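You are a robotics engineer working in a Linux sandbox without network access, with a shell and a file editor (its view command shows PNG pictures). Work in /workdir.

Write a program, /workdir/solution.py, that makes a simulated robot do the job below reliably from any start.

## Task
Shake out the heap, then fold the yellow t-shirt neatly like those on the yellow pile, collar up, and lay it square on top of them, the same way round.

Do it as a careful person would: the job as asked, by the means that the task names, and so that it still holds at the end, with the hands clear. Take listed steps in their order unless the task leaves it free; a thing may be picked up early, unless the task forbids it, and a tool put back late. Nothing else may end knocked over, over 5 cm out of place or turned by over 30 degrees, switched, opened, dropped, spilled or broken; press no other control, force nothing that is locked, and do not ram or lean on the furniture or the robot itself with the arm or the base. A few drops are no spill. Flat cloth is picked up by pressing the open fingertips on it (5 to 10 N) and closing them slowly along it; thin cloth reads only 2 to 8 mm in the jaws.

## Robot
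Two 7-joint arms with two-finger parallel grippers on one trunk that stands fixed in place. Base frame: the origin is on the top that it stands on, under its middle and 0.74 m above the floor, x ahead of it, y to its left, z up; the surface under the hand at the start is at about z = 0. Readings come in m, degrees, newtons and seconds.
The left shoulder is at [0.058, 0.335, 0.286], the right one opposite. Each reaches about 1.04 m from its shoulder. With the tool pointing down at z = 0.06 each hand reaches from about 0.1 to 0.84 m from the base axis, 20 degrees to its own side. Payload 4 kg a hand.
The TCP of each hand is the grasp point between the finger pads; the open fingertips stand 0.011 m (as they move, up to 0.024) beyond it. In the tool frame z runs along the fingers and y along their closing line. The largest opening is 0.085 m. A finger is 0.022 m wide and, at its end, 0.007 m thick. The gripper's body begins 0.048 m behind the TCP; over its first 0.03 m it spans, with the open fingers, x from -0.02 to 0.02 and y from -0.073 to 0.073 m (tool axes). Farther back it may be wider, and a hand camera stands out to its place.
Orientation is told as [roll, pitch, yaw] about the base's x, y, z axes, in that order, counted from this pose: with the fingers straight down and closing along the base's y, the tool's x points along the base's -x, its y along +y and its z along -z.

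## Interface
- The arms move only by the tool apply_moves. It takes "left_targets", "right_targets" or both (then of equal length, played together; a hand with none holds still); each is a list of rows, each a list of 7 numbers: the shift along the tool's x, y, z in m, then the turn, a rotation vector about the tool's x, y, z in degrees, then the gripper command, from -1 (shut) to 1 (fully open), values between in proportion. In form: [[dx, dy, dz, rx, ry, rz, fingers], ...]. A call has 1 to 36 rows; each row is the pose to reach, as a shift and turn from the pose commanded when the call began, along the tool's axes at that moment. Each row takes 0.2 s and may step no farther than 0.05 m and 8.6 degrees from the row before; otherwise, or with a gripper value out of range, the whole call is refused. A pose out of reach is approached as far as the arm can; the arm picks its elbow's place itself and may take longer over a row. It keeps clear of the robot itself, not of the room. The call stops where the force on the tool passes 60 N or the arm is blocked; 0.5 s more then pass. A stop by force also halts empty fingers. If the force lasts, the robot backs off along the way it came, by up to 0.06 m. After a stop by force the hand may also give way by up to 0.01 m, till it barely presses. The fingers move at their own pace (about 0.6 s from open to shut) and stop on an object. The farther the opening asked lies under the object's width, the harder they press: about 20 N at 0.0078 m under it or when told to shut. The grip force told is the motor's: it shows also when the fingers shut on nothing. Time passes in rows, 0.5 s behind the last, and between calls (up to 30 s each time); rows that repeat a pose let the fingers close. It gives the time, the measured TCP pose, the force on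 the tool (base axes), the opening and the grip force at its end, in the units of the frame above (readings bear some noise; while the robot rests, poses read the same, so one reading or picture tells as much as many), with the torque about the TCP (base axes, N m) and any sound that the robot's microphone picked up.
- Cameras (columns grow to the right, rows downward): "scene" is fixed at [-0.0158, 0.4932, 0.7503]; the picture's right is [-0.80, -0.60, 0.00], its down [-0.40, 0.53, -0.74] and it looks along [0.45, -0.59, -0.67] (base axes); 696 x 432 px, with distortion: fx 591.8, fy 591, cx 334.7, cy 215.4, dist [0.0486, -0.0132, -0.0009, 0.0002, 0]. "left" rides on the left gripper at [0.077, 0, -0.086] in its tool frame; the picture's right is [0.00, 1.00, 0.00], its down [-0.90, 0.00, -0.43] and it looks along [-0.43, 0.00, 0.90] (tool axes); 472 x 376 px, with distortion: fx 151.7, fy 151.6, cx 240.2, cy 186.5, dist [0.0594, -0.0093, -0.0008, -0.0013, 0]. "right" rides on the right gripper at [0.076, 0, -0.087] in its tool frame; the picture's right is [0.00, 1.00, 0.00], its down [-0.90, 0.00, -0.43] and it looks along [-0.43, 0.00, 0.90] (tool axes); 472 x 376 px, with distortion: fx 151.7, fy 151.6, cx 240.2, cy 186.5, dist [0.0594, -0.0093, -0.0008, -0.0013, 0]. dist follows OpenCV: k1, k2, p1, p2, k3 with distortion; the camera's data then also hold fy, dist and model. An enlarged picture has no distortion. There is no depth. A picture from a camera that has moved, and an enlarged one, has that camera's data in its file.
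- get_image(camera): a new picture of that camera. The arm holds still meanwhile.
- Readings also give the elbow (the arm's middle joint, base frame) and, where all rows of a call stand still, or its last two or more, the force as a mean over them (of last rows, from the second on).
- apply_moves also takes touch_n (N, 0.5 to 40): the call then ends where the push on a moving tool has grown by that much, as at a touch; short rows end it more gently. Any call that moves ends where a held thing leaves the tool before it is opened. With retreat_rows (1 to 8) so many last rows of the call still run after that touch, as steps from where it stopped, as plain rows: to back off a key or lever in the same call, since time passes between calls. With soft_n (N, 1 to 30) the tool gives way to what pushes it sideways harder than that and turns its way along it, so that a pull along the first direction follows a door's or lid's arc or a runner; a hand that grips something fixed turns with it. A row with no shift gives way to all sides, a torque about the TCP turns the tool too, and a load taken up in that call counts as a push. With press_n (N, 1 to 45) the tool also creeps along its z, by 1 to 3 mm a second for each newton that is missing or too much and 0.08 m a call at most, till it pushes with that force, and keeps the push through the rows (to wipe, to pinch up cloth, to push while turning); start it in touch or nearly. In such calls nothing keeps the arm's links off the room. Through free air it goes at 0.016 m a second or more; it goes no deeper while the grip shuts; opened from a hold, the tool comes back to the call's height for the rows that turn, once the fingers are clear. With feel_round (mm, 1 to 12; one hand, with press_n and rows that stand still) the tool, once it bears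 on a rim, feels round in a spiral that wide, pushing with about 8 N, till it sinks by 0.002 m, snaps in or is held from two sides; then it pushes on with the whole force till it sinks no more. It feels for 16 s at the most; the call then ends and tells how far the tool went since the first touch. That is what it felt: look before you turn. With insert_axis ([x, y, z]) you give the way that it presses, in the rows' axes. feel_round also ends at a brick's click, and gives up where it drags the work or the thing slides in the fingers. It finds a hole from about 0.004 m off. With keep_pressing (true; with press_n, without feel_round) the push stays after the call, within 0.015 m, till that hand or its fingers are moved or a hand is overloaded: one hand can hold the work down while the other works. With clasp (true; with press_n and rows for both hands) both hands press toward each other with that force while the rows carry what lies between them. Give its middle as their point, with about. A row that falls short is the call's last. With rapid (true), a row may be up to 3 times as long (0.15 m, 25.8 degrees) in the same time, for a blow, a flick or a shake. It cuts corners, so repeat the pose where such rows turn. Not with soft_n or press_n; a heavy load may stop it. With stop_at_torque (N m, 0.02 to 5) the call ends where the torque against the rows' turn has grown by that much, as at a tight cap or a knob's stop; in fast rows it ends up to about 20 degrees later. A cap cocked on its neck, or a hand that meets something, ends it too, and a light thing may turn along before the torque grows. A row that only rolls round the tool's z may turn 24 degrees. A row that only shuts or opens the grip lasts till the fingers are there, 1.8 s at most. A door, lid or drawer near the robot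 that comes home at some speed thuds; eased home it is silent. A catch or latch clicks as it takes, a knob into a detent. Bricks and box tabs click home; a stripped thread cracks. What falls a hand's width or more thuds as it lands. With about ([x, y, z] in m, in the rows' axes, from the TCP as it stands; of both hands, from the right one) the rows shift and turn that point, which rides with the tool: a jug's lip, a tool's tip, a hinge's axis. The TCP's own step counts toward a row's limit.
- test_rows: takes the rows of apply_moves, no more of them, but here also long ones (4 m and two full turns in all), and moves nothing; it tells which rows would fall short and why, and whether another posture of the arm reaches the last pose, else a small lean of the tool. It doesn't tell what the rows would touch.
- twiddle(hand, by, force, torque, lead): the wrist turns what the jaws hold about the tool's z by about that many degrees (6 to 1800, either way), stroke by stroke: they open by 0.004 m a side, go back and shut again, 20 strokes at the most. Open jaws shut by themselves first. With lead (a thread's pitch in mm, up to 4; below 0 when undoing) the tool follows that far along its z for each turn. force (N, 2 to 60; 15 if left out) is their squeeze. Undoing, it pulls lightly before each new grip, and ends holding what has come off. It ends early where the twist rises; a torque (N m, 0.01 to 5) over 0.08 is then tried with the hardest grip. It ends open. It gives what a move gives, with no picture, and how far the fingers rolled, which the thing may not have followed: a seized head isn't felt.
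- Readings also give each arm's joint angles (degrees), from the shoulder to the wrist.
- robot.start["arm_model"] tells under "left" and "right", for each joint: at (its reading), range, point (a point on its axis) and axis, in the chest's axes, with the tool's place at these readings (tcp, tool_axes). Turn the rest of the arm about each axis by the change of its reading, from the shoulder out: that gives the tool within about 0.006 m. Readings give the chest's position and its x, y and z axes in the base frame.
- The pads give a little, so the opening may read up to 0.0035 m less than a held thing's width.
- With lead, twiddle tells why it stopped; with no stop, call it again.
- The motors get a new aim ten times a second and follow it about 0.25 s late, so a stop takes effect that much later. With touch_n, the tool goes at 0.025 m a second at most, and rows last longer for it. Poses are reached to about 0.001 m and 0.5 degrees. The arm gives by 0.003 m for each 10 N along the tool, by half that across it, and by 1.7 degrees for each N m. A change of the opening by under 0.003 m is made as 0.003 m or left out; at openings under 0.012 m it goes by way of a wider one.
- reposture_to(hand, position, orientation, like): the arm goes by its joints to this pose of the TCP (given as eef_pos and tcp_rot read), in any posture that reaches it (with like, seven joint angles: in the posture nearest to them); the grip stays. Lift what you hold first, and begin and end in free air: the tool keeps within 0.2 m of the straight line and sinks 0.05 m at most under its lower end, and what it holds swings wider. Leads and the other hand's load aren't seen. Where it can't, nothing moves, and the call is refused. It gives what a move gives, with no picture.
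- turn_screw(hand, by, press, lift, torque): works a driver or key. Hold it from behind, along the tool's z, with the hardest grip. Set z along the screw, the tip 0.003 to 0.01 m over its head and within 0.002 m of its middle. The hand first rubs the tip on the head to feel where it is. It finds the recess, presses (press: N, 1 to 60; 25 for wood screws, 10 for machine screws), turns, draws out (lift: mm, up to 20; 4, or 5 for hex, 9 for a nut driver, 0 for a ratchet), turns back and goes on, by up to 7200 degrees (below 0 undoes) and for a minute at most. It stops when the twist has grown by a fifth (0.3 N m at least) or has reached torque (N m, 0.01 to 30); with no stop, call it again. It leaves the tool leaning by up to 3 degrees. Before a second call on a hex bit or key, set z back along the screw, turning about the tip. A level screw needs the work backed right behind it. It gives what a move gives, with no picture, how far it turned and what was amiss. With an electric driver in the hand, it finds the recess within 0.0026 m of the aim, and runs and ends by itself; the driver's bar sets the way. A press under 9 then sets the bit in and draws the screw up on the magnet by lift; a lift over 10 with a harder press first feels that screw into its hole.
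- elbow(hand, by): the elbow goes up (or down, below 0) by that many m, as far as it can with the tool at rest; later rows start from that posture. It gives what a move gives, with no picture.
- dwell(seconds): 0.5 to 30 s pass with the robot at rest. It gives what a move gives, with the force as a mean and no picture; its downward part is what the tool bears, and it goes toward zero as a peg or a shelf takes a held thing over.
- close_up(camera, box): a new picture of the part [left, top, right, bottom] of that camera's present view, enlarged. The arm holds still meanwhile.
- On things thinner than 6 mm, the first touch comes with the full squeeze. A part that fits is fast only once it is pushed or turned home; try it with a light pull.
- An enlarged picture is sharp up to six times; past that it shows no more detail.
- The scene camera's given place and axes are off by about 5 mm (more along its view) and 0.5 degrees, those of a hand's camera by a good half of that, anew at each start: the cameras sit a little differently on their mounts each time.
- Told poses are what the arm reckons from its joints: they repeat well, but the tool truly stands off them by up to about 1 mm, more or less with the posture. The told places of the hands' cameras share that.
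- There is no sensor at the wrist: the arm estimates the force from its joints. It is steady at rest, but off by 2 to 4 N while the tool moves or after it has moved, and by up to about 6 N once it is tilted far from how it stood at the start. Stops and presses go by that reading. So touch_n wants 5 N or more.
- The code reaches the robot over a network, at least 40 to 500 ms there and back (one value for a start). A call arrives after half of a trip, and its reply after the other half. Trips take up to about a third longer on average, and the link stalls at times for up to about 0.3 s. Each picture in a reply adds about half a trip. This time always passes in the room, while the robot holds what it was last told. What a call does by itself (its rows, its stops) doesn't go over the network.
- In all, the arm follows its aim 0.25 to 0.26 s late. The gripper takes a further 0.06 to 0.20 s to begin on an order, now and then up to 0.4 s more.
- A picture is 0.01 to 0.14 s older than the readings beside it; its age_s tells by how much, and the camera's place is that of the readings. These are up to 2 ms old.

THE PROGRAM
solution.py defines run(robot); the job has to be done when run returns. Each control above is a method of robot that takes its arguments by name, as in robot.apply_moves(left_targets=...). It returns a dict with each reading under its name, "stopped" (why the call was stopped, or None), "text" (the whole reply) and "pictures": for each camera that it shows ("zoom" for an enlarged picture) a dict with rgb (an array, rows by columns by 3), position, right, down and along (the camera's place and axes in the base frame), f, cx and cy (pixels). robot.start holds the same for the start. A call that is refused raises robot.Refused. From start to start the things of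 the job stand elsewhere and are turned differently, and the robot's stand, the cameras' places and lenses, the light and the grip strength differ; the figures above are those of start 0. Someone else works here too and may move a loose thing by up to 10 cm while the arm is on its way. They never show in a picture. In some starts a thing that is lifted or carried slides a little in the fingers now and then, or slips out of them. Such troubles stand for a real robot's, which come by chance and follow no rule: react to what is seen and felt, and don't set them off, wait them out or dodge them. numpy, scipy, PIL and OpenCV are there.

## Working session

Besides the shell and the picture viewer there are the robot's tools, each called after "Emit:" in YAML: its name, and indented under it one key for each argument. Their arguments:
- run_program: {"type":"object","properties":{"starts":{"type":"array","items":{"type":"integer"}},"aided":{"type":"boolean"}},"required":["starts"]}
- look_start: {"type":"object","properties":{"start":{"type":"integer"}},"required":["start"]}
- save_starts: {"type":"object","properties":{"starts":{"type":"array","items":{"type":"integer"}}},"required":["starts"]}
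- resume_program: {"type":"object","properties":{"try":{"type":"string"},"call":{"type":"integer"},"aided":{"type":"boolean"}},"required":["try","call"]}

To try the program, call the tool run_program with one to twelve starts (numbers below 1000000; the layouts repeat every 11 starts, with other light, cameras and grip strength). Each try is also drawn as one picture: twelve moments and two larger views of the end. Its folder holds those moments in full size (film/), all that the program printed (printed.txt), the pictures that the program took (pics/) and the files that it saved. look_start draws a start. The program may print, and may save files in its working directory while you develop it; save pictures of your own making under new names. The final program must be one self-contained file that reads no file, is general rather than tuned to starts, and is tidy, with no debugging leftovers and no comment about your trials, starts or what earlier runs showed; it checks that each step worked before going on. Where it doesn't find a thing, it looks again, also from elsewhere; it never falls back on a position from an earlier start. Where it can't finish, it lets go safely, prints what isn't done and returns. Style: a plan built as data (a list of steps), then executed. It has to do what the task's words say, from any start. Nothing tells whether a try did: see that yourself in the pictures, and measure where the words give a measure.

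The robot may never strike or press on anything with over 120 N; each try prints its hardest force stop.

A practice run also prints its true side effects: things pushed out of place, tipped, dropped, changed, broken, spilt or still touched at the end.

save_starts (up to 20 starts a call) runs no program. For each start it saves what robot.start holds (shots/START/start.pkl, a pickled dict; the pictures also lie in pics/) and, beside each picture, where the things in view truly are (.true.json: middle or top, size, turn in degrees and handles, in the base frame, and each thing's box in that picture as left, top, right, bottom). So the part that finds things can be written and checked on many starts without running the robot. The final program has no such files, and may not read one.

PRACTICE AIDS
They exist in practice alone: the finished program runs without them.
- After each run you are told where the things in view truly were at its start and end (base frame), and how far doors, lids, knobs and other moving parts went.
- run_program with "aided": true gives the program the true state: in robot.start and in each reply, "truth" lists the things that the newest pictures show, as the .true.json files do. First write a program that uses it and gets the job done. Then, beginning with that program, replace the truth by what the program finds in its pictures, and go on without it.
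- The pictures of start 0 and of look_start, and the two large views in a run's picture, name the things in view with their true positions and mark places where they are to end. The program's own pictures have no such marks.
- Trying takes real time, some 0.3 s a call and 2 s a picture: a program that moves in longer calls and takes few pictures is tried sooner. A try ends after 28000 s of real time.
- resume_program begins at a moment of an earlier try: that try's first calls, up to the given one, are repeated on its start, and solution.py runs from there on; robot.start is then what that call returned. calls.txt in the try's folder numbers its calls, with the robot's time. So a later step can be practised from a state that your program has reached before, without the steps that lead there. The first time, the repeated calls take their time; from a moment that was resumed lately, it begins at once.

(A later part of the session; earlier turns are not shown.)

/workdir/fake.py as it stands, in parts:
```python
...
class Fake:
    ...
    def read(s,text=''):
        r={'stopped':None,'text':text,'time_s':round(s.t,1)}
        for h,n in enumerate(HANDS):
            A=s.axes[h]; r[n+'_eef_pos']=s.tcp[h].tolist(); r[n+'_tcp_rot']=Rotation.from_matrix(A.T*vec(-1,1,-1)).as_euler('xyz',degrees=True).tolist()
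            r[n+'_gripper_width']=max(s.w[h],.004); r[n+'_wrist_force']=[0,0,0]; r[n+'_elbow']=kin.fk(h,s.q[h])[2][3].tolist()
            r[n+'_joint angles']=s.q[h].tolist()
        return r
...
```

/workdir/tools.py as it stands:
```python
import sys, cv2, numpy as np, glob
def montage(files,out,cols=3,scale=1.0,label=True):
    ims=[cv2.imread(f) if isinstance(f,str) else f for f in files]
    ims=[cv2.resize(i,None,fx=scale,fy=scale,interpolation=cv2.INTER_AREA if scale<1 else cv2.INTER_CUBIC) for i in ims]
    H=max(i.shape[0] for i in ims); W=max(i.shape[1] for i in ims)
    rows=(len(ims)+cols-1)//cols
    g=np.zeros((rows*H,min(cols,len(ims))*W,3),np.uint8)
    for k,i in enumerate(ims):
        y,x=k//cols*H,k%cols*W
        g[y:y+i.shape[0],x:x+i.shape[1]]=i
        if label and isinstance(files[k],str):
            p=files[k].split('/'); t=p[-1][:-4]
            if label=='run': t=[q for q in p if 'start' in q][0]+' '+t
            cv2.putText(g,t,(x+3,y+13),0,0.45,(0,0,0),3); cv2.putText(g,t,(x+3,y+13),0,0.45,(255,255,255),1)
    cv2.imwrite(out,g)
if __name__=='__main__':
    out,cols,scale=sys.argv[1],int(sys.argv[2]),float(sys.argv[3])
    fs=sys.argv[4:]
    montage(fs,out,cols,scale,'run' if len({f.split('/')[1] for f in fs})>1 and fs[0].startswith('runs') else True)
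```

```bash
cd /workdir; sed -n 88,116p runs/019_start58/log.txt | cut -c1-330; echo ======; sed -n 250,298p runs/019_start60/log.txt | cut -c1-330
```

```text
  #70 apply 4  t160.8 (8s)  l [0.726,0.253,0.136] F[-2,-2,0] w0.0302 J[19,61,14,40,7,81,-1] e0.49 | r [0.447,-0.045,0.135] F[1,-2,0] w0.0302 J[21,42,2,87,-30,68,34] e0.60 |
> look [0.455, 0.235] 0.290 0.005 P([0.154, 0.139],-39) 
  #71 apply 11  t164.6 (3s)  l [0.408,0.249,0.474] F[0,0,0] w0.0302 J[21,7,11,68,-2,105,3] e0.70 | r [0.272,-0.38,0.404] F[0,0,0] w0.0302 J[15,-15,20,100,5,94,4] e0.69 |
  #73 truth [[0.515, 0.405, 0.002], [0.326, 0.214, 0.01], [0.427, -0.044, 0.014], [0.721, 0.277, 0.009]] [0.524, 0.167, 0.006] 0.69 0.025
  #74 apply 2  t167.2 (2s)  l [0.46,0.218,0.473] F[-1,-1,-2] w0.0302 J[22,15,10,58,-3,106,3] e0.69 | r [0.27,-0.379,0.404] F[1,1,-1] w0.0302 J[15,-15,19,101,5,94,4] e0.69 |
  #76 truth [[0.515, 0.405, 0.002], [0.326, 0.214, 0.01], [0.427, -0.044, 0.014], [0.721, 0.277, 0.009]] [0.524, 0.167, 0.006] 0.69 0.025
< look O([0.511, 0.203],0.0809,True)
< find_hem P([0.549, 0.164],-48)
> next_lay P([0.549, 0.164],-48) None 
< next_lay (66.419,P([0.45, 0.09],270),(0,1),False)
> take [[0.528, 0.383], [0.341, 0.202]] ([-0.665, 0.747],0.036,0,0.000,0.600,7) (18.376,(0,1),(221.647,221.647)) 
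  #77 apply 18  t173.2 (8s)  l [0.517,0.395,0.029] F[0,1,-2] w0.0364 J[3,43,18,104,-21,36,-14] e0.59 | r [0.328,0.215,0.028] F[0,1,0] w0.0364 J[57,58,-14,68,15,56,-31] e0.51 |
  #78 apply 11 {'press_n': 7} t176.1 (16s)  l [0.526,0.388,0.026] F[-1,0,7] w0.0032 J[4,44,18,102,-21,37,-16] e0.59 | r [0.336,0.209,0.026] F[-1,3,6] w0.0029 J[56,57,-14,69,15,55,-31] e0.51 |
< take [[0.526, 0.387], [0.336, 0.209]]
  #79 apply 17  t181.0 (25s)  l [0.573,0.09,0.448] F[1,0,0] w0.0029 J[31,31,14,39,-7,100,-19] e0.65 | r [0.325,0.088,0.448] F[0,1,-1] w0.0029 J[54,26,-9,47,6,105,-63] e0.66 |
> stretch 0.275 
  #80 apply 2  t182.1 (5s)  l [0.578,0.091,0.449] F[1,0,-1] w0.0029 J[32,30,16,41,-8,98,-19] e0.65 | r [0.319,0.088,0.449] F[0,0,-1] w0.0029 J[54,26,-10,48,6,104,-63] e0.67 |
  #81 apply 2  t183.2 (5s)  l [0.583,0.09,0.449] F[0,0,0] w0.0029 J[31,31,16,40,-9,98,-18] e0.65 | r [0.315,0.088,0.448] F[0,0,0] w0.0029 J[55,25,-10,49,6,104,-63] e0.67 |
< stretch 0.267
  #82 apply 7 {'rapid': True} t186.3 (17s)  l [0.583,0.09,0.448] F[0,0,-1] w0.0029 J[31,31,14,40,-8,98,-19] e0.65 | r [0.314,0.088,0.448] F[0,0,-1] w0.0029 J[54,25,-10,49,6,104,-64] e0.67 |
  strain 2.9 bend+ 5 at 4 of 14 [[0.58, -0.15, 0.39, 177.55, 54.36, 20.55], [0.32, -0.15, 0.39, 178.99, -12.82, -17.54]]
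  drift 5 of 13 3.0 apartL 27 [[49.0, 43.0, 17.0, 42.0, 2.0, 87.0, -36.0], [47.0, 10.0, -7.0, 93.0, 9.0, 78.0, -62.0]]
  #83 apply 12  t189.9 (18s) ['stopped in row 6 (left hand): the arm was blocked (arm near the other arm); the commanded pose is now the measured one'] l [0.573,-0.082,0.42] F[0,-1,-1] w0.0029 J[39,37,-18,40,28,86,-47] e0.62 | r [0.315,-0.081,0.423] F[0,1,0] w0.0029 J[40,7,-8,78,4,96,-46] e0.70 |
! play Trouble('stopped in row 6 (left hand): the arm was blocked (arm near the other arm); the commanded pose is now the measured one')
!! STEP spread the shirt face down Trouble('stopped in row 6 (left hand): the arm was blocked (arm near the other arm); the commanded pose is now the measured one')
> put_down 
  #84 apply 15  t193.8 (23s)  l [0.623,0.202,0.084] F[0,0,-1] w0.0029 J[1,50,-21,74,17,58,-21] e0.56 | r [0.357,0.201,0.084] F[1,0,-1] w0.0029 J[57,52,-8,68,7,59,-62] e0.55 |
  #85 apply 3  t195.1 (8s)  l [0.624,0.2,0.084] F[0,1,0] w0.0299 J[1,51,-21,74,17,58,-22] e0.56 | r [0.357,0.202,0.084] F[0,0,-1] w0.0295 J[57,52,-8,68,7,59,-62] e0.55 |
  #86 apply 4  t196.6 (4s)  l [0.623,0.2,0.184] F[0,0,-1] w0.0299 J[1,44,-22,67,14,71,-19] e0.59 | r [0.357,0.202,0.184] F[0,0,0] w0.0295 J[57,46,-8,61,6,72,-62] e0.58 |
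======
  #151 apply 4  t293.9 (10s)  l [0.552,0.09,0.454] F[0,0,0] w0.002 J[174,-40,95,50,-129,-105,72] e0.61 | r [0.425,-0.13,0.454] F[1,0,2] w0.0024 J[26,12,-3,66,0,98,29] e0.70 |
  drift 0 of 4 0.4 tw 10 [[174.0, -42.0, 93.0, 50.0, -124.0, -101.0, 86.0], [31.0, 12.0, -3.0, 66.0, 1.0, 98.0, 9.0]]
  #152 elbow 0 {'hand': 'left', 'by': 0.05378802920591963} t295.5 (6s) ['left hand out of reach, approached as far as the arm can: row 1'] l [0.552,0.091,0.454] F[0,1,-1] w0.002 J[175,-36,108,50,-139,-101,77] e0.63 | r [0.425,-0.13,0.454] F[1,0,2] w0.0024 J[26,12,-3,66,0,98,29] e0.70 |
  drift 0 of 4 0.4 tw 10 [[175.0, -37.0, 106.0, 50.0, -135.0, -97.0, 91.0], [31.0, 12.0, -3.0, 66.0, 1.0, 98.0, 9.0]]
  #153 apply 3  t296.9 (7s)  l [0.58,0.078,0.452] F[1,1,0] w0.002 J[175,-38,105,50,-134,-97,90] e0.62 | r [0.41,-0.096,0.454] F[0,0,2] w0.0024 J[31,13,-3,65,0,98,10] e0.70 |
  drift 0 of 3 0.3 tw 10 [[175.0, -40.0, 103.0, 50.0, -130.0, -93.0, 104.0], [36.0, 13.0, -3.0, 64.0, 1.0, 98.0, -10.0]]
  #154 elbow 0 {'hand': 'left', 'by': 0.039401933059050265} t298.1 (5s) ['left hand out of reach, approached as far as the arm can: row 1'] l [0.579,0.078,0.452] F[1,1,-1] w0.002 J[175,-38,105,50,-134,-97,90] e0.62 | r [0.41,-0.096,0.453] F[0,0,2] w0.0024 J[31,13,-3,65,0,98,9] e0.70 |
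  drift 0 of 3 0.3 tw 10 [[175.0, -40.0, 103.0, 50.0, -130.0, -93.0, 104.0], [36.0, 13.0, -3.0, 64.0, 1.0, 98.0, -10.0]]
  #155 apply 3  t299.5 (7s)  l [0.607,0.065,0.452] F[0,0,-2] w0.002 J[175,-39,103,50,-131,-93,105] e0.61 | r [0.394,-0.063,0.454] F[1,-1,2] w0.0024 J[36,13,-3,64,1,98,-10] e0.70 |
  drift 0 of 2 0.3 tw 10 [[177.0, -41.0, 102.0, 50.0, -127.0, -90.0, 117.0], [41.0, 16.0, -2.0, 60.0, 0.0, 98.0, -29.0]]
  #156 elbow 0 {'hand': 'left', 'by': 0.04358021335814066} t300.7 (6s) ['left hand out of reach, approached as far as the arm can: row 1'] l [0.607,0.066,0.452] F[0,0,-2] w0.002 J[175,-39,103,50,-131,-93,104] e0.61 | r [0.395,-0.063,0.454] F[0,0,2] w0.0024 J[36,13,-3,65,1,98,-10] e0.70 |
  drift 0 of 2 0.3 tw 10 [[177.0, -41.0, 102.0, 50.0, -127.0, -90.0, 117.0], [41.0, 16.0, -2.0, 60.0, 1.0, 98.0, -29.0]]
  #157 apply 3  t302.2 (8s) ['left hand out of reach, approached as far as the arm can: row 3 (row 3: joint 1 at its end (1 is at the shoulder); short by 0.009 m and 5.0 degrees)'] l [0.617,0.053,0.452] F[0,0,0] w0.002 J[175,-42,96,51,-123,-93,111] e0.60 | r [0.394,-0.023,0.453] F[-1,0,2] w0.0024 J[41,16,-2,61,1,98,-28] e0.69 |
  drift 0 of 1 0.2 tw 10 [[178.0, -44.0, 95.0, 50.0, -118.0, -90.0, 129.0], [46.0, 20.0, -0.0, 56.0, 0.0, 98.0, -47.0]]
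  #158 elbow 0 {'hand': 'left', 'by': 0.057897962321396323} t303.3 (5s) ['left hand out of reach, approached as far as the arm can: row 1'] l [0.616,0.054,0.452] F[0,0,0] w0.002 J[175,-42,96,51,-123,-93,111] e0.60 | r [0.394,-0.023,0.454] F[0,0,2] w0.0024 J[41,16,-2,60,1,98,-28] e0.69 |
  drift 0 of 1 0.2 tw 10 [[178.0, -44.0, 95.0, 50.0, -118.0, -90.0, 129.0], [46.0, 20.0, -0.0, 56.0, 0.0, 98.0, -47.0]]
! play Refused('row 1 steps farther than a row can; nothing moved')
!! STEP spread the shirt face down Refused('row 1 steps farther than a row can; nothing moved')
> put_down 
  drift 0 of 8 0.3 tw 10 [[180.0, -47.0, 99.0, 45.0, -122.0, -98.0, 113.0], [41.0, 18.0, -2.0, 66.0, 1.0, 94.0, -28.0]]
  #159 elbow 0 {'hand': 'left', 'by': 0.058035678068585894} t304.8 (5s) ['left hand out of reach, approached as far as the arm can: row 1'] l [0.616,0.054,0.452] F[0,0,0] w0.002 J[175,-42,96,51,-123,-93,111] e0.60 | r [0.394,-0.023,0.454] F[0,0,2] w0.0024 J[41,16,-2,60,1,98,-28] e0.69 |
  drift 0 of 8 0.3 tw 10 [[180.0, -47.0, 99.0, 45.0, -122.0, -98.0, 113.0], [41.0, 18.0, -2.0, 66.0, 1.0, 94.0, -28.0]]
  #160 apply 2  t305.9 (4s) ['left hand out of reach, approached as far as the arm can: row 1 (row 1: joint 1 at its end (1 is at the shoulder); short by 0.017 m and 3.0 degrees)'] l [0.617,0.054,0.45] F[0,0,0] w0.002 J[175,-43,96,50,-123,-93,111] e0.60 | r [0.394,-0.023,0.434] F[0,0,2] w0.0024 J[41,17,-2,63,0,96,-28] e0.69 |
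  #161 elbow 0 {'hand': 'left', 'by': 0.05720776535259797} t307.1 (4s) ['left hand out of reach, approached as far as the arm can: row 1'] l [0.618,0.054,0.45] F[0,0,0] w0.002 J[175,-43,96,50,-123,-93,111] e0.60 | r [0.394,-0.022,0.434] F[0,0,2] w0.0024 J[41,17,-2,63,0,96,-28] e0.69 |
  drift 0 of 8 0.3 tw 10 [[179.0, -47.0, 99.0, 47.0, -122.0, -97.0, 113.0], [41.0, 18.0, -2.0, 67.0, 1.0, 93.0, -28.0]]
  #162 elbow 0 {'hand': 'left', 'by': 0.057102145324996356} t308.2 (4s) ['left hand out of reach, approached as far as the arm can: row 1'] l [0.618,0.054,0.45] F[0,-1,0] w0.002 J[175,-43,96,50,-123,-93,111] e0.60 | r [0.394,-0.022,0.434] F[0,0,2] w0.0024 J[41,17,-2,63,0,96,-28] e0.69 |
  drift 0 of 8 0.3 tw 10 [[179.0, -47.0, 99.0, 47.0, -122.0, -97.0, 113.0], [41.0, 18.0, -2.0, 67.0, 1.0, 93.0, -28.0]]
  #163 apply 1  t309.3 (4s) ['left hand out of reach, approached as far as the arm can: row 1 (row 1: joint 1 at its end (1 is at the shoulder); short by 0.035 m and 6.0 degrees)'] l [0.618,0.055,0.447] F[0,0,0] w0.002 J[175,-43,96,51,-123,-93,111] e0.60 | r [0.396,-0.022,0.404] F[0,0,2] w0.0024 J[41,18,-2,67,0,93,-28] e0.69 |
  #164 elbow 0 {'hand': 'left', 'by': 0.058935933928455975} t310.4 (4s) ['left hand out of reach, approached as far as the arm can: row 1'] l [0.618,0.055,0.447] F[0,0,0] w0.002 J[175,-43,96,51,-123,-93,111] e0.60 | r [0.396,-0.022,0.404] F[0,0,3] w0.0024 J[41,18,-2,67,0,93,-28] e0.69 |
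  drift 0 of 8 0.3 tw 10 [[177.0, -46.0, 98.0, 50.0, -123.0, -95.0, 111.0], [41.0, 19.0, -2.0, 68.0, 0.0, 92.0, -28.0]]
  #165 elbow 0 {'hand': 'left', 'by': 0.05875255208484753} t311.6 (4s) ['left hand out of reach, approached as far as the arm can: row 1'] l [0.618,0.056,0.447] F[0,0,0] w0.002 J[175,-43,96,51,-123,-93,111] e0.60 | r [0.396,-0.022,0.404] F[0,0,3] w0.0024 J[41,18,-2,67,0,93,-28] e0.69 |
  drift 0 of 8 0.3 tw 10 [[177.0, -46.0, 98.0, 50.0, -123.0, -95.0, 111.0], [41.0, 19.0, -2.0, 68.0, 0.0, 92.0, -28.0]]
  #166 apply 1  t312.6 (4s) ['left hand out of reach, approached as far as the arm can: row 1 (row 1: joint 1 at its end (1 is at the shoulder); short by 0.031 m and 4.0 degrees)'] l [0.619,0.056,0.441] F[0,0,-2] w0.002 J[175,-44,96,51,-123,-93,111] e0.59 | r [0.396,-0.022,0.389] F[0,1,3] w0.0024 J[41,19,-2,68,1,92,-28] e0.68 |
  #167 elbow 0 {'hand': 'left', 'by': 0.05975159646269035} t313.8 (4s) ['left hand out of reach, approached as far as the arm can: row 1'] l [0.618,0.056,0.441] F[0,0,-2] w0.002 J[175,-44,96,51,-123,-93,111] e0.59 | r [0.396,-0.022,0.389] F[0,1,3] w0.0024 J[41,19,-2,68,1,92,-28] e0.68 |
! go Trouble('a hand fell short')
  #168 apply 3  t315.3 (11s) ['left hand out of reach, approached as far as the arm can: row 1 (row 1: joint 1 at its end (1 is at the shoulder); short by 0.007 m and 0.0 degrees)'] l [0.618,0.056,0.441] F[0,-1,-2] w0.03 J[175,-44,94,51,-121,-94,110] e0.59 | r [0.396,-0.022,0.389] F[0,1,3] w0.0304 J[41,19,-2,68,1,92,-28] e0.68 |
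  drift 0 of 2 0.3 tw 10 [[177.0, -41.0, 93.0, 46.0, -121.0, -96.0, 111.0], [41.0, 18.0, -2.0, 61.0, 1.0, 98.0, -28.0]]
  #169 elbow 0 {'hand': 'left', 'by': 0.06277393226556038} t316.5 (7s) ['left hand out of reach, approached as far as the arm can: row 1'] l [0.618,0.056,0.441] F[0,-1,-2] w0.03 J[175,-44,94,51,-121,-94,110] e0.59 | r [0.396,-0.022,0.389] F[0,1,3] w0.0304 J[41,19,-2,68,1,92,-28] e0.68 |
  drift 0 of 2 0.3 tw 10 [[177.0, -41.0, 93.0, 46.0, -121.0, -96.0, 111.0], [41.0, 18.0, -2.0, 61.0, 1.0, 98.0, -28.0]]
  #170 apply 2  t317.6 (1s) ['left hand out of reach, approached as far as the arm can: row 1 (row 1: joint 1 at its end (1 is at the shoulder); short by 0.011 m and 1.0 degrees)'] l [0.617,0.055,0.453] F[0,0,-2] w0.03 J[175,-43,96,50,-123,-94,111] e0.60 | r [0.395,-0.022,0.411] F[-1,-1,2] w0.03 J[41,19,-2,65,0,95,-28] e0.69 |
  #171 elbow 0 {'hand': 'left', 'by': 0.056718007156572936} t318.8 (1s) ['left hand out of reach, approached as far as the arm can: row 1'] l [0.617,0.055,0.453] F[0,0,-1] w0.03 J[175,-42,98,50,-125,-93,112] e0.60 | r [0.395,-0.022,0.411] F[0,0,2] w0.0304 J[41,19,-2,65,0,95,-28] e0.69 |
  drift 0 of 2 0.3 tw 10 [[176.0, -40.0, 97.0, 48.0, -125.0, -93.0, 112.0], [41.0, 18.0, -2.0, 62.0, 1.0, 97.0, -28.0]]
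  #172 elbow 0 {'hand': 'left', 'by': 0.05355066198135894} t319.9 (1s) ['left hand out of reach, approached as far as the arm can: row 1'] l [0.617,0.055,0.453] F[0,0,-1] w0.03 J[175,-42,98,50,-125,-93,112] e0.60 | r [0.395,-0.022,0.411] F[0,0,2] w0.0304 J[41,19,-2,65,0,95,-28] e0.69 |
  drift 0 of 2 0.3 tw 10 [[176.0, -40.0, 97.0, 48.0, -125.0, -93.0, 112.0], [41.0, 18.0, -2.0, 62.0, 1.0, 97.0, -28.0]]
  #173 apply 2  t321.4 (1s)  l [0.608,0.052,0.487] F[0,0,-1] w0.03 J[175,-39,96,48,-125,-93,112] e0.61 | r [0.394,-0.022,0.433] F[1,1,0] w0.0304 J[41,18,-2,62,1,97,-28] e0.69 |
  drift 0 of 1 0.3 tw 10 [[174.0, -36.0, 95.0, 46.0, -125.0, -92.0, 113.0], [41.0, 16.0, -2.0, 55.0, 1.0, 102.0, -28.0]]
  #174 elbow 0 {'hand': 'left', 'by': 0.0488811906683021} t322.5 (1s) ['left hand out of reach, approached as far as the arm can: row 1'] l [0.609,0.052,0.487] F[0,-1,-1] w0.03 J[175,-40,96,48,-125,-93,112] e0.62 | r [0.394,-0.022,0.433] F[1,0,0] w0.0304 J[41,18,-2,62,1,97,-28] e0.69 |
  drift 0 of 1 0.3 tw 10 [[174.0, -36.0, 95.0, 46.0, -125.0, -92.0, 113.0], [41.0, 16.0, -2.0, 55.0, 1.0, 102.0, -28.0]]
  #175 apply 3  t323.9 (1s)  l [0.605,0.05,0.54] F[0,0,0] w0.03 J[175,-37,92,45,-122,-93,113] e0.63 | r [0.393,-0.024,0.49] F[0,0,2] w0.0304 J[41,16,-2,55,0,102,-27] e0.69 |
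```

```bash
cd /workdir; cat kin.py fake.py fk.sh t_lay.py; grep -n -E '^  #|^> take' runs/019_start60/log.txt | sed -n 150,175p | sed -E 's/F\[[^]]*\] //g' | cut -c1-230 | head -5; grep -n -E 'J\[(1[0-9][0-9]|-1[0-9][0-9])' runs/019_start60/log.txt | head -2 | cut -c1-50
```

```text
import pickle,numpy as np
from scipy.spatial.transform import Rotation as Rot
from core import *
M=pickle.load(open('/workdir/shots/0/start.pkl','rb'))['arm_model']; CH=vec(0,0,0.2859)
def fk(h,q):
    m=M[HANDS[h]]; R=np.eye(3); t=np.zeros(3); P=[];A=[]
    for j in range(7):
        p=R@vec(*m['point'][j])+t; a=R@unit(vec(*m['axis'][j])); P.append(p+CH); A.append(a)
        r=Rot.from_rotvec(a*np.radians(q[j]-m['at'][j])).as_matrix(); R=r@R; t=r@(t-p)+p
    return R@vec(*m['tcp'])+t+CH,(R@np.array(m['tool_axes']).T).T,np.array(P),np.array(A)
def swivel(h,q):
    tcp,ax,P,A=fk(h,q); S=P[1];E=P[3];W=P[5]; out=unit(W-S); up=unit(vec(0,0,1)-out*out[2]); side=np.cross(up,out)
    return np.degrees(np.arctan2((E-S)@side,(E-S)@up)),length(W-S),np.degrees(np.arcsin(out[2]))
if __name__=='__main__':
    import re,sys
    for h in (0,1):
        tcp,ax,P,A=fk(h,[0]*7); print(tcp.round(3),ax.round(2).tolist()); print(P.round(3).tolist()); print(A.round(2).tolist())
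    for d in sys.argv[1:]:
        print(d)
        for l in open(d+'/log.txt'):
            m=re.findall(r'[lr] (\[[^\]]*\]) F\S* w\S* J(\[[^\]]*\])',l)
            if m:
                o=l.split()[0]
                for h in (0,1):
                    q=eval(m[h][1]); s=swivel(h,q); o+=f' | {m[h][0]} sw{s[0]:4.0f} r{s[1]:.2f} el{s[2]:3.0f} J{m[h][1]}'
                print(o)
"""offline kinematic stand-in: checks code paths and strain"""
import sys,os,pickle; sys.path.insert(0,'/workdir')
D='/workdir/tmp/fake'+sys.argv[1]; os.makedirs(D,exist_ok=True); os.chdir(D)
import core,hooks
from core import *
from hooks import log,R
import kin
LIM=vec(175,126,175,145,175,117,175)
def jac(h,q):
    tcp,ax,P,A=kin.fk(h,q); return tcp,ax,np.r_[np.cross(A,tcp-P).T,A.T]
def ik(h,q,p,A,n=3):
    q=np.array(q,float)
    for it in range(n):
        t,ax,J=jac(h,q); e=np.r_[p-t,Rotation.from_matrix(A.T@ax).as_rotvec()]
        d=np.degrees(J.T@np.linalg.solve(J@J.T+1e-5*np.eye(6),e)); free=(abs(q+d)<LIM-2)|(q*d<0); J=J*free
        d=np.degrees(J.T@np.linalg.solve(J@J.T+1e-5*np.eye(6),e)); q=np.clip(q+d*min(1,25/abs(d).max()),-LIM,LIM)
    return q
class Fake:
    class Refused(Exception): pass
    def __init__(s):
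        s.t=0; s.axes=[tool_axes(vec(0,0,0,180,0,0))]*2; s.tcp=[vec(.3,.24,.43),vec(.3,-.24,.43)]; s.w=[.085,.085]; s.poly=None
        s.q=[ik(h,vec(20,-10,0,95,0,95,0),s.tcp[h],s.axes[h],20) for h in (0,1)]
        s.start=s.read(); s.start.update({'arm_model':kin.M,'chest position':[0,0,.2859]})
    def read(s,text=''):
        r={'stopped':None,'text':text,'time_s':round(s.t,1)}
        for h,n in enumerate(HANDS):
            A=s.axes[h]; r[n+'_eef_pos']=s.tcp[h].tolist(); r[n+'_tcp_rot']=Rotation.from_matrix(A.T*vec(-1,1,-1)).as_euler('xyz',degrees=True).tolist()
            r[n+'_gripper_width']=max(s.w[h],.004); r[n+'_wrist_force']=[0,0,0]; r[n+'_elbow']=kin.fk(h,s.q[h])[2][3].tolist()
            r[n+'_joint angles']=s.q[h].tolist()
        return r
    def apply_moves(s,rapid=False,**kw):
        rows={h:np.array(kw[n+'_targets']) for h,n in enumerate(HANDS) if kw.get(n+'_targets')}; k=3 if rapid else 1
        for h,r in rows.items():
            assert len(r)<=36
            rot=Rotation.from_rotvec(np.r_[[[0,0,0]],r[:,3:6]],degrees=True); st=np.degrees((rot[:-1].inv()*rot[1:]).magnitude()).max(); sh=length(np.diff(np.r_[[[0,0,0]],r[:,:3]],axis=0)).max()
            if st>8.6*k or sh>.05*k: raise s.Refused(f'step {st:.1f} {sh:.3f}')
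        P0,A0=list(s.tcp),list(s.axes); s.t+=.8
        for i in range(len(r)):
            s.t+=.2
            for h,r in rows.items():
                p=P0[h]+r[i,:3]@A0[h]; A=Rotation.from_rotvec(r[i,3:6],degrees=True).as_matrix().T@A0[h]
                Am=(Rotation.from_matrix([s.axes[h],A]).mean()).as_matrix()
                q=ik(h,ik(h,s.q[h],(p+s.tcp[h])/2,Am,3),p,A,5)
                if abs(kin.fk(h,q)[1]-A).max()>.04 or length(kin.fk(h,q)[0]-p)>.004: return s.read(f'{HANDS[h]} hand out of reach row {i} J{np.argmax(abs(q)-LIM)+1} {R(q,0)}')
                s.q[h],s.tcp[h],s.axes[h]=q,p,A; s.w[h]=(r[i,6]+1)*.0425
        return s.read()
    def elbow(s,hand,by):
        h=HANDS.index(hand); z=lambda q:kin.fk(h,q)[2][3][2]; goal=z(s.q[h])+by; s.t+=3
        for _ in range(80):
            nv=np.linalg.svd(jac(h,s.q[h])[2])[2][-1]; q=max((ik(h,s.q[h]+nv*d,s.tcp[h],s.axes[h],1) for d in (3,-3)),key=z)
            if z(q)<=z(s.q[h]) or z(s.q[h])>goal or (abs(q)>LIM).any(): break
            s.q[h]=q
        return s.read()
    def reposture_to(s,hand,position,orientation,like):
        h=HANDS.index(hand); s.q[h]=ik(h,like,s.tcp[h],s.axes[h],30); s.t+=8; return s.read()
    def cam(s,h):
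        A=s.axes[h]; return dict(position=s.tcp[h]+vec(.077,0,-.086)@A,right=A[1],down=unit(vec(-.9,0,-.43))@A,along=unit(vec(-.43,0,.9))@A,f=151.7,cx=240,cy=186,rgb=np.full((376,472,3),90,'u1'))
    def get_image(s,camera): return {'pictures':{camera:s.cam(HANDS.index(camera))}}
    def close_up(s,camera,box):
        c=s.cam(HANDS.index(camera)); k=min(472/(box[2]-box[0]),376/(box[3]-box[1])); c.update(f=c['f']*k,cx=236+(c['cx']-(box[0]+box[2])/2)*k,cy=188+(c['cy']-(box[1]+box[3])/2)*k)
        for poly in s.poly:
            u,v,_=project(c,raised(poly,0.005)); cv2.fillPoly(c['rgb'],[np.c_[u,v].round().astype('i4')],(200,150,30))
        return {'pictures':{'zoom':c}}
def shirt(p):
    half=[(-0.195,0.146),(0.035,0.146),(0.02,0.19),(0.105,0.235),(0.155,0.122),(0.195,0.05)]
    return np.array([p.at(a,b) for a,b in half]+[p.at(a,-b) for a,b in half[::-1]])
def rect(p,a0,a1,b): return np.array([p.at(a0,b),p.at(a1,b),p.at(a1,-b),p.at(a0,-b)])
if __name__=='__main__':
    hooks.install(); rooms=pickle.load(open('/workdir/tmp/rooms.pkl','rb'))
    for k in map(int,sys.argv[1:]):
      for face in (0,1):
        if os.path.exists('log.txt'): os.remove('log.txt')
        room,pile,heap=rooms[k]; f=Fake(); job=Job(hooks.Spy(f)); job.arms.room=room; job.pile=Place(*pile); job.centre=heap; job.layout=L=pickle.load(open(f'/workdir/tmp/lay{k}.pkl','rb')); z=L.zone
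        f.poly=[rect(Place(heap,0),-.07,.07,.07)]; n=[0]; F=[face]; lay=job.lift_and_lay; nl=L.next_lay
        def nl2(p,fc):
            r=nl(p,fc); F[0]^=int(r[3]); return r
        L.next_lay=nl2; core.face_of=lambda o,p: None if n[0]==4 else F[0]
        def lay2(*c):
            lay(*c); n[0]+=1
            if n[0]<=1: p=rect(z,.03,.11,.17)
            if n[0]==2: p=rect(z,.03,.11,.22)
            if n[0]==3: p=np.array([z.at(.13,.22),z.at(.13,-.22),z.at(-.14,.05)])
            if n[0]==4: p=shirt(Place(z.at(-.02),z.angle))
            if n[0]>4: p=job.left_at; b=bearing(job.centre-p.mean(0)); p=shirt(Place(p.mean(0)+toward(b)*.183,b))
            f.poly=[p]
        job.lift_and_lay=lay2
        try:
            job.shake_out(); job.spread(); job.fold_side(1); job.fold_side(-1); job.fold_in_half(); f.poly=[rect(job.shirt,0,.19,.09),rect(job.pile,-.09,.09,.09)]; job.lay_on_pile(); res='ok'
        except (Trouble,Fake.Refused) as e: res=repr(e)
        print('layout',k,'face',face,'t',round(f.t),'lays',n[0],res,flush=True); os.system(f"cp log.txt ../fake_{k}_{face}.txt; grep -E '^> take|strain|drift|^!|out of reach|elbow|repos' log.txt | cut -c1-170 | grep -B1 -E 'strain|drift|^!|out of|elbow|repos' | grep -v '^--' | sed -E 's/ l \\[.*//'")
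export OMP_NUM_THREADS=1 OPENBLAS_NUM_THREADS=1
python3 fake.py 0 1 2 3 4 5 > tmp/fa.txt 2>&1 & python3 fake.py 6 7 8 9 10 > tmp/fb.txt 2>&1; wait; cat tmp/fa.txt tmp/fb.txt | grep -E '^layout|strain ([3-9]|[0-9][0-9])|out of|Error' | cut -c1-160 | awk '!(s[$0]++)'
import sys,pickle,time
from core import *
from tools import montage
rooms=pickle.load(open('tmp/rooms.pkl','rb')); outs=[]
def px(xy): i=MAP.index(xy); return np.round(np.stack([320-i[...,1],320-i[...,0]],-1)*1.5).astype('i4')
def draw(vis,p,col):
    half=[(-0.195,0.146),(0.035,0.146),(0.02,0.2),(0.105,0.235),(0.155,0.122),(0.195,0.05)]
    pts=np.array([p.at(a,b) for a,b in half]+[p.at(a,-b) for a,b in half[::-1]]); cv2.polylines(vis,[px(pts)],True,col,1)
def one(k):
    room,pile,heap=rooms[k]; pile=Place(*pile); t=time.time(); L=Layout(room,pile); pickle.dump(L,open(f'tmp/lay{k}.pkl','wb'))
    s=f'{k} {time.time()-t:.0f}s n{len(L.places)} zone {L.zone.centre.round(2)} {L.zone.angle} cramp {L.cramping(L.zone).item():.0f} tips {best_hold(by_tips(L.zone.at(TIP_LINE,SIDES*.205),L.zone.centre,L.zone),room).cost:.0f}'
    vis=np.zeros(room.table.shape+(3,),'u1'); vis[room.from_clutter>0]=(70,90,70); vis[room.from_walls<0]=(60,60,120); vis[room.from_tall<0]=(0,0,255)
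    vis=cv2.resize(vis[::-1,::-1],None,fx=1.5,fy=1.5); draw(vis,L.zone,(255,255,255))
    for o,col in ((0,(0,255,255)),(1,(255,0,255))):
        c,p,f=L.onward(o); s+=f' | o{o} {c:.0f} {p.centre.round(2)} {p.angle} face{f}'; draw(vis,p,col)
        if f==0:
            hs=[side_fold(p, side, p.at(0.075, side * 0.228)) for side in SIDES]+[half_fold(p), transfer(Place(p.at(0.185), p.angle), pile)]
            s+=f' cr{L.cramping(p).item():.0f} hem{L.hem_holds(p,p)[o]:.0f} '+str([round(best_hold(h,room).cost) for h in hs])
    cv2.arrowedLine(vis,px(pile.centre),px(pile.at(0.1)),(0,255,255))
    for q in SHOULDERS: cv2.circle(vis,px(q[:2]),15,(255,255,255))
    cv2.putText(vis,str(k),(45,70),0,.6,(255,255,255))
    return s,vis[50:310,40:400]
if __name__=='__main__':
    import multiprocessing as mp
    res=mp.Pool(2).map(one,[int(a) for a in sys.argv[1:]] or sorted(rooms),1)
    for s,_ in res: print(s)
    montage([v for _,v in res],'tmp/m.png',4,1)
273:  #161 elbow 0 {'hand': 'left', 'by': 0.05720776535259797} t307.1 (4s) ['left hand out of reach, approached as far as the arm can: row 1'] l [0.618,0.054,0.45] w0.002 J[175,-43,96,50,-123,-93,111] e0.60 | r [0.394,-0.022,0.434
275:  #162 elbow 0 {'hand': 'left', 'by': 0.057102145324996356} t308.2 (4s) ['left hand out of reach, approached as far as the arm can: row 1'] l [0.618,0.054,0.45] w0.002 J[175,-43,96,50,-123,-93,111] e0.60 | r [0.394,-0.022,0.43
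277:  #163 apply 1  t309.3 (4s) ['left hand out of reach, approached as far as the arm can: row 1 (row 1: joint 1 at its end (1 is at the shoulder); short by 0.035 m and 6.0 degrees)'] l [0.618,0.055,0.447] w0.002 J[175,-43,96,51,
278:  #164 elbow 0 {'hand': 'left', 'by': 0.058935933928455975} t310.4 (4s) ['left hand out of reach, approached as far as the arm can: row 1'] l [0.618,0.055,0.447] w0.002 J[175,-43,96,51,-123,-93,111] e0.60 | r [0.396,-0.022,0.4
280:  #165 elbow 0 {'hand': 'left', 'by': 0.05875255208484753} t311.6 (4s) ['left hand out of reach, approached as far as the arm can: row 1'] l [0.618,0.056,0.447] w0.002 J[175,-43,96,51,-123,-93,111] e0.60 | r [0.396,-0.022,0.40
55:  #38 elbow 0 {'hand': 'right', 'by': 0.0181469
57:  #39 apply 1  t51.7 (1s)  l [0.27,0.38,0.404] 
```

```bash
cd /workdir; cat > lg.py <<'E'
"""lg.py RUN_START from to : compact log"""
import sys,re
f=open(f'runs/{sys.argv[1]}/log.txt').read().split('\n')[int(sys.argv[2])-1:int(sys.argv[3])]
for l in f:
    l=re.sub(r' F\[[^\]]*\]| \(\d+s\)| e\d\.\d\d','',l); l=re.sub(r"'by': (\d\.\d\d\d)\d*",r'\1',l); l=l.replace('hand out of reach, approached as far as the arm can','OOR').replace('0.','.').replace('.0,',',').replace(', ',',')
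    print(l[:int(sys.argv[4]) if len(sys.argv)>4 else 210])
E
python3 lg.py 019_start60 2 60 | grep -v -E 'truth|neckline' | head -36; echo; python3 lg.py 019_start60 215 250 | grep -v truth | head -24
```

```text
  strain 3.3 twist 9 at 0 of 2 [[.43,.15,.29,.1,,.0],[.41,-.22,.27,36,.1,-.0]]
  drift 0 of 1 .5 tw 11 [[-3,18,-47,8,2,88,125.0],[-23,13,-62,89,21,86,127.0]]
  #1 elbow 0 {'hand': 'left',.012} t1.5  l [.434,.153,.318] w.0852 J[0,18,-35,86,10,79,144] | r [.406,-.216,.295] w.0852 J[-31,19,-66,98,18,75,142] |
  #2 elbow 0 {'hand': 'right',.016} t3.4  l [.434,.153,.317] w.0852 J[0,18,-35,86,10,79,144] | r [.406,-.216,.295] w.0852 J[-18,13,-44,98,10,73,152] |
  #3 apply 3  t4.8  l [.432,.151,.364] w.0852 J[6,16,-33,81,15,86,130] | r [.404,-.212,.364] w.0852 J[-10,9,-43,89,15,84,132] |
  #4 apply 7  t7.0  l [.301,.24,.454] w.0852 J[-6,-7,-22,85,-3,101,104] | r [.3,-.24,.454] w.0852 J[-20,-8,-32,85,-4,101,107] |
  #7 apply 10  t1.8  l [.3,.24,.454] w.0852 J[-13,-7,-27,85,-3,101,35] | r [.3,-.24,.454] w.0852 J[-28,-8,-38,85,-5,102,39] |
  #10 apply 8  t14.2  l [.29,.26,.452] w.0852 J[-25,-32,-20,104,-13,81,6] | r [.29,-.26,.452] w.0852 J[-40,-36,-22,104,-21,84,17] |
  #13 apply 3  t16.7  l [.289,.169,.452] w.0852 J[-32,-34,-37,99,-17,82,-7] | r [.289,-.17,.451] w.0852 J[-45,-39,-36,99,-26,87,6] |
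  #16 apply 2  t19.0  l [.219,.216,.452] w.0852 J[-22,-41,-22,104,-16,89,-1] | r [.22,-.216,.452] w.0852 J[-35,-45,-20,104,-22,93,11] |
> look [.23,.148] .170 .030 
  drift 4 of 8 3.4 trunk 84 [[-21,-23,-1,103,-6,92,11.0],[-55,-46,-63,86,-42,105,-6.0]]
  #19 apply 5  t23.6  l [.246,.299,.429] w.0852 J[-20,-27,-13,103,-8,91,8] | r [.201,-.038,.398] w.0852 J[-49,-45,-54,92,-36,102,-2] |
  drift 0 of 4 3.6 trunk 84 [[-21,-23,-1,103,-6,92,11.0],[-55,-46,-63,86,-42,105,-6.0]]
  #20 elbow 0 {'hand': 'left',.006} t25.0  l [.246,.298,.429] w.0852 J[-14,-27,-10,103,-6,91,4] | r [.201,-.039,.398] w.0852 J[-49,-45,-53,92,-36,102,-2] |
  #21 elbow 0 {'hand': 'right',.127} t28.0  l [.246,.298,.429] w.0852 J[-14,-27,-10,103,-6,91,4] | r [.201,-.039,.398] w.0852 J[-13,-6,-78,92,5,84,-56] |
  drift 0 of 4 .0 far 0 [[-14,-23,-7,103,-4,92,8.0],[-5,-19,-99,86,-13,86,-39.0]]
  #22 apply 2  t29.7  l [.254,.326,.42] w.0852 J[-14,-22,-6,103,-4,92,8] | r [.195,.021,.381] w.0852 J[-50,-18,-100,85,-13,86,-40] |
  drift 0 of 3 .0 far 0 [[-14,-18,-4,102,-2,93,11.0],[-64,-27,-109,78,-23,9,-34.0]]
  #23 elbow 0 {'hand': 'right',.020} t31.8  l [.254,.326,.42] w.0852 J[-14,-23,-7,103,-4,92,8] | r [.196,.02,.381] w.0852 J[-67,-9,-130,86,-1,83,-52] |
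  drift 0 of 3 .0 far 0 [[-14,-18,-4,102,-2,93,11.0],[-76,-2,-132,78,-12,86,-44.0]]
  #24 apply 2  t33.1  l [.262,.353,.412] w.0852 J[-14,-18,-3,102,-2,92,11] | r [.189,.08,.361] w.0852 J[-76,-20,-133,78,-11,86,-45] |
  drift 0 of 2 .0 far 0 [[-15,-13,-1,10,-,94,14.0],[-83,-28,-137,69,-2,9,-42.0]]
  #25 elbow 0 {'hand': 'right',.010} t34.6  l [.262,.352,.412] w.0852 J[-14,-18,-3,102,-2,92,11] | r [.188,.079,.362] w.0852 J[-83,-17,-144,78,-7,85,-48] |
  drift 0 of 2 .0 far 0 [[-15,-13,-1,10,-,94,14.0],[-88,-26,-147,69,-15,89,-45.0]]
  #26 apply 2  t35.9  l [.271,.381,.404] w.0852 J[-15,-13,-1,100,0,94,14] | r [.182,.139,.342] w.0852 J[-88,-26,-147,69,-14,89,-45] |
  drift 0 of 1 .0 far 0 [[-15,-13,-1,10,-,94,14.0],[-88,-26,-147,69,-14,89,-46.0]]
  #27 elbow 0 {'hand': 'right',.007} t37.3  l [.271,.381,.404] w.0852 J[-15,-13,-1,100,0,94,14] | r [.181,.139,.343] w.0852 J[-92,-25,-154,69,-11,88,-48] |
  drift 0 of 1 .0 far 0 [[-15,-13,-1,10,-,94,14.0],[-92,-25,-154,69,-11,88,-48.0]]
  #28 apply 1  t38.4  l [.27,.38,.404] w.0852 J[-15,-13,-1,100,0,94,14] | r [.181,.138,.344] w.0852 J[-92,-25,-154,69,-11,88,-49] |
< look O([.235,.143],.0311,True)
< as_pile P([.237,.143],-22)
> look [.286,-.229] .170 .030 
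  drift 0 of 8 .0 far 0 [[-15,-13,-1,10,-,93,14.0],[-92,-25,-154,69,-11,88,-48.0]]
  #31 apply 1  t41.0  l [.27,.38,.404] w.0852 J[-15,-13,-1,100,0,94,14] | r [.181,.138,.344] w.0852 J[-91,-26,-153,69,-11,88,-48] |
  drift 0 of 7 .0 far 0 [[-15,-13,-1,10,-,93,14.0],[-91,-17,-151,81,-8,84,-43.0]]

  drift 0 of 13 .9 twist 8 [[174,-68,112,7,-12,-77,37.0],[14,48,-3,77,3,55,7.0]]
  #133 apply 2  t269.6  l [.614,.084,.079] w.002 J[174,-68,112,70,-120,-77,38] | r [.607,-.175,.08] w.0024 J[14,48,-3,77,3,55,69] |
  drift 0 of 12 1.1 twist 8 [[174,-62,11,71,-124,-81,36.0],[15,41,-3,79,3,6,69.0]]
  #134 elbow 0 {'hand': 'left',.096} t27.9 ['left OOR: row 1'] l [.615,.084,.078] w.002 J[175,-66,118,70,-125,-74,40] | r [.608,-.175,.08] w.0024 J[14,48,-3,77,3,55,69] |
  drift 0 of 12 .8 twist 8 [[175,-6,115,71,-128,-78,38.0],[15,41,-3,79,3,6,69.0]]
  #135 apply 2  t272.2  l [.593,.084,.139] w.002 J[175,-60,115,71,-128,-78,38] | r [.584,-.174,.14] w.0024 J[15,41,-3,79,3,60,68] |
  drift 0 of 11 1.0 twist 8 [[174,-54,113,72,-132,-83,37.0],[15,35,-4,79,3,66,68.0]]
  #136 elbow 0 {'hand': 'left',.075} t273.5 ['left OOR: row 1'] l [.593,.084,.139] w.002 J[175,-59,118,71,-130,-77,39] | r [.585,-.174,.139] w.0024 J[15,41,-3,79,3,60,68] |
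  drift 0 of 11 .8 twist 8 [[175,-53,115,72,-134,-82,39.0],[15,35,-4,79,3,66,68.0]]
  #137 apply 2  t274.8  l [.569,.086,.196] w.002 J[175,-53,116,72,-134,-82,39] | r [.562,-.172,.196] w.0024 J[15,34,-4,79,3,66,68] |
  drift 0 of 10 .8 twist 8 [[174,-47,113,69,-138,-88,39.0],[16,29,-4,77,3,74,67.0]]
  #138 elbow 0 {'hand': 'left',.064} t275.9 ['left OOR: row 1'] l [.569,.085,.197] w.002 J[175,-53,116,72,-134,-82,39] | r [.562,-.172,.196] w.0024 J[15,34,-4,79,3,66,68] |
  drift 0 of 10 .8 twist 8 [[174,-47,113,69,-138,-88,39.0],[16,29,-4,77,2,74,67.0]]
  #139 apply 2  t277.2  l [.547,.087,.261] w.002 J[174,-48,113,69,-138,-88,39] | r [.539,-.172,.261] w.0024 J[16,29,-4,77,3,75,66] |
  drift 0 of 9 .7 twist 8 [[174,-42,11,65,-141,-95,4.0],[16,24,-5,72,2,84,66.0]]
  #140 elbow 0 {'hand': 'left',.057} t278.4 ['left OOR: row 1'] l [.547,.086,.26] w.002 J[175,-46,116,69,-140,-87,41] | r [.539,-.172,.261] w.0024 J[16,29,-4,77,3,75,67] |
  drift 0 of 9 .6 tw 10 [[175,-41,114,65,-143,-94,42.0],[16,24,-5,72,2,84,66.0]]
  #141 apply 2  t28.5  l [.525,.088,.324] w.002 J[175,-41,114,65,-143,-94,42] | r [.517,-.17,.324] w.0024 J[16,24,-5,72,2,84,66] |
  drift 0 of 8 .6 tw 10 [[176,-37,112,59,-145,-102,43.0],[17,21,-5,65,2,94,65.0]]
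  #142 elbow 0 {'hand': 'left',.043} t281.6 ['left OOR: row 1'] l [.525,.088,.324] w.002 J[175,-41,114,65,-143,-94,42] | r [.517,-.17,.324] w.0024 J[16,24,-5,72,2,84,66] |
  drift 0 of 8 .6 tw 10 [[176,-37,112,59,-145,-102,43.0],[17,21,-5,65,2,94,65.0]]
  #143 apply 2  t282.9  l [.503,.088,.39] w.002 J[176,-39,107,58,-142,-104,40] | r [.495,-.17,.39] w.0024 J[17,21,-5,65,2,94,65] |
  drift 0 of 7 2.7 bend+ 4 [[178,-35,106,5,-142,-112,42.0],[18,19,-6,56,2,105,64.0]]
  #144 elbow 0 {'hand': 'left',.043} t284.2 ['left OOR: row 1'] l [.503,.088,.389] w.002 J[176,-39,107,58,-142,-104,40] | r [.496,-.17,.39] w.0024 J[17,21,-5,65,2,94,65] |
```

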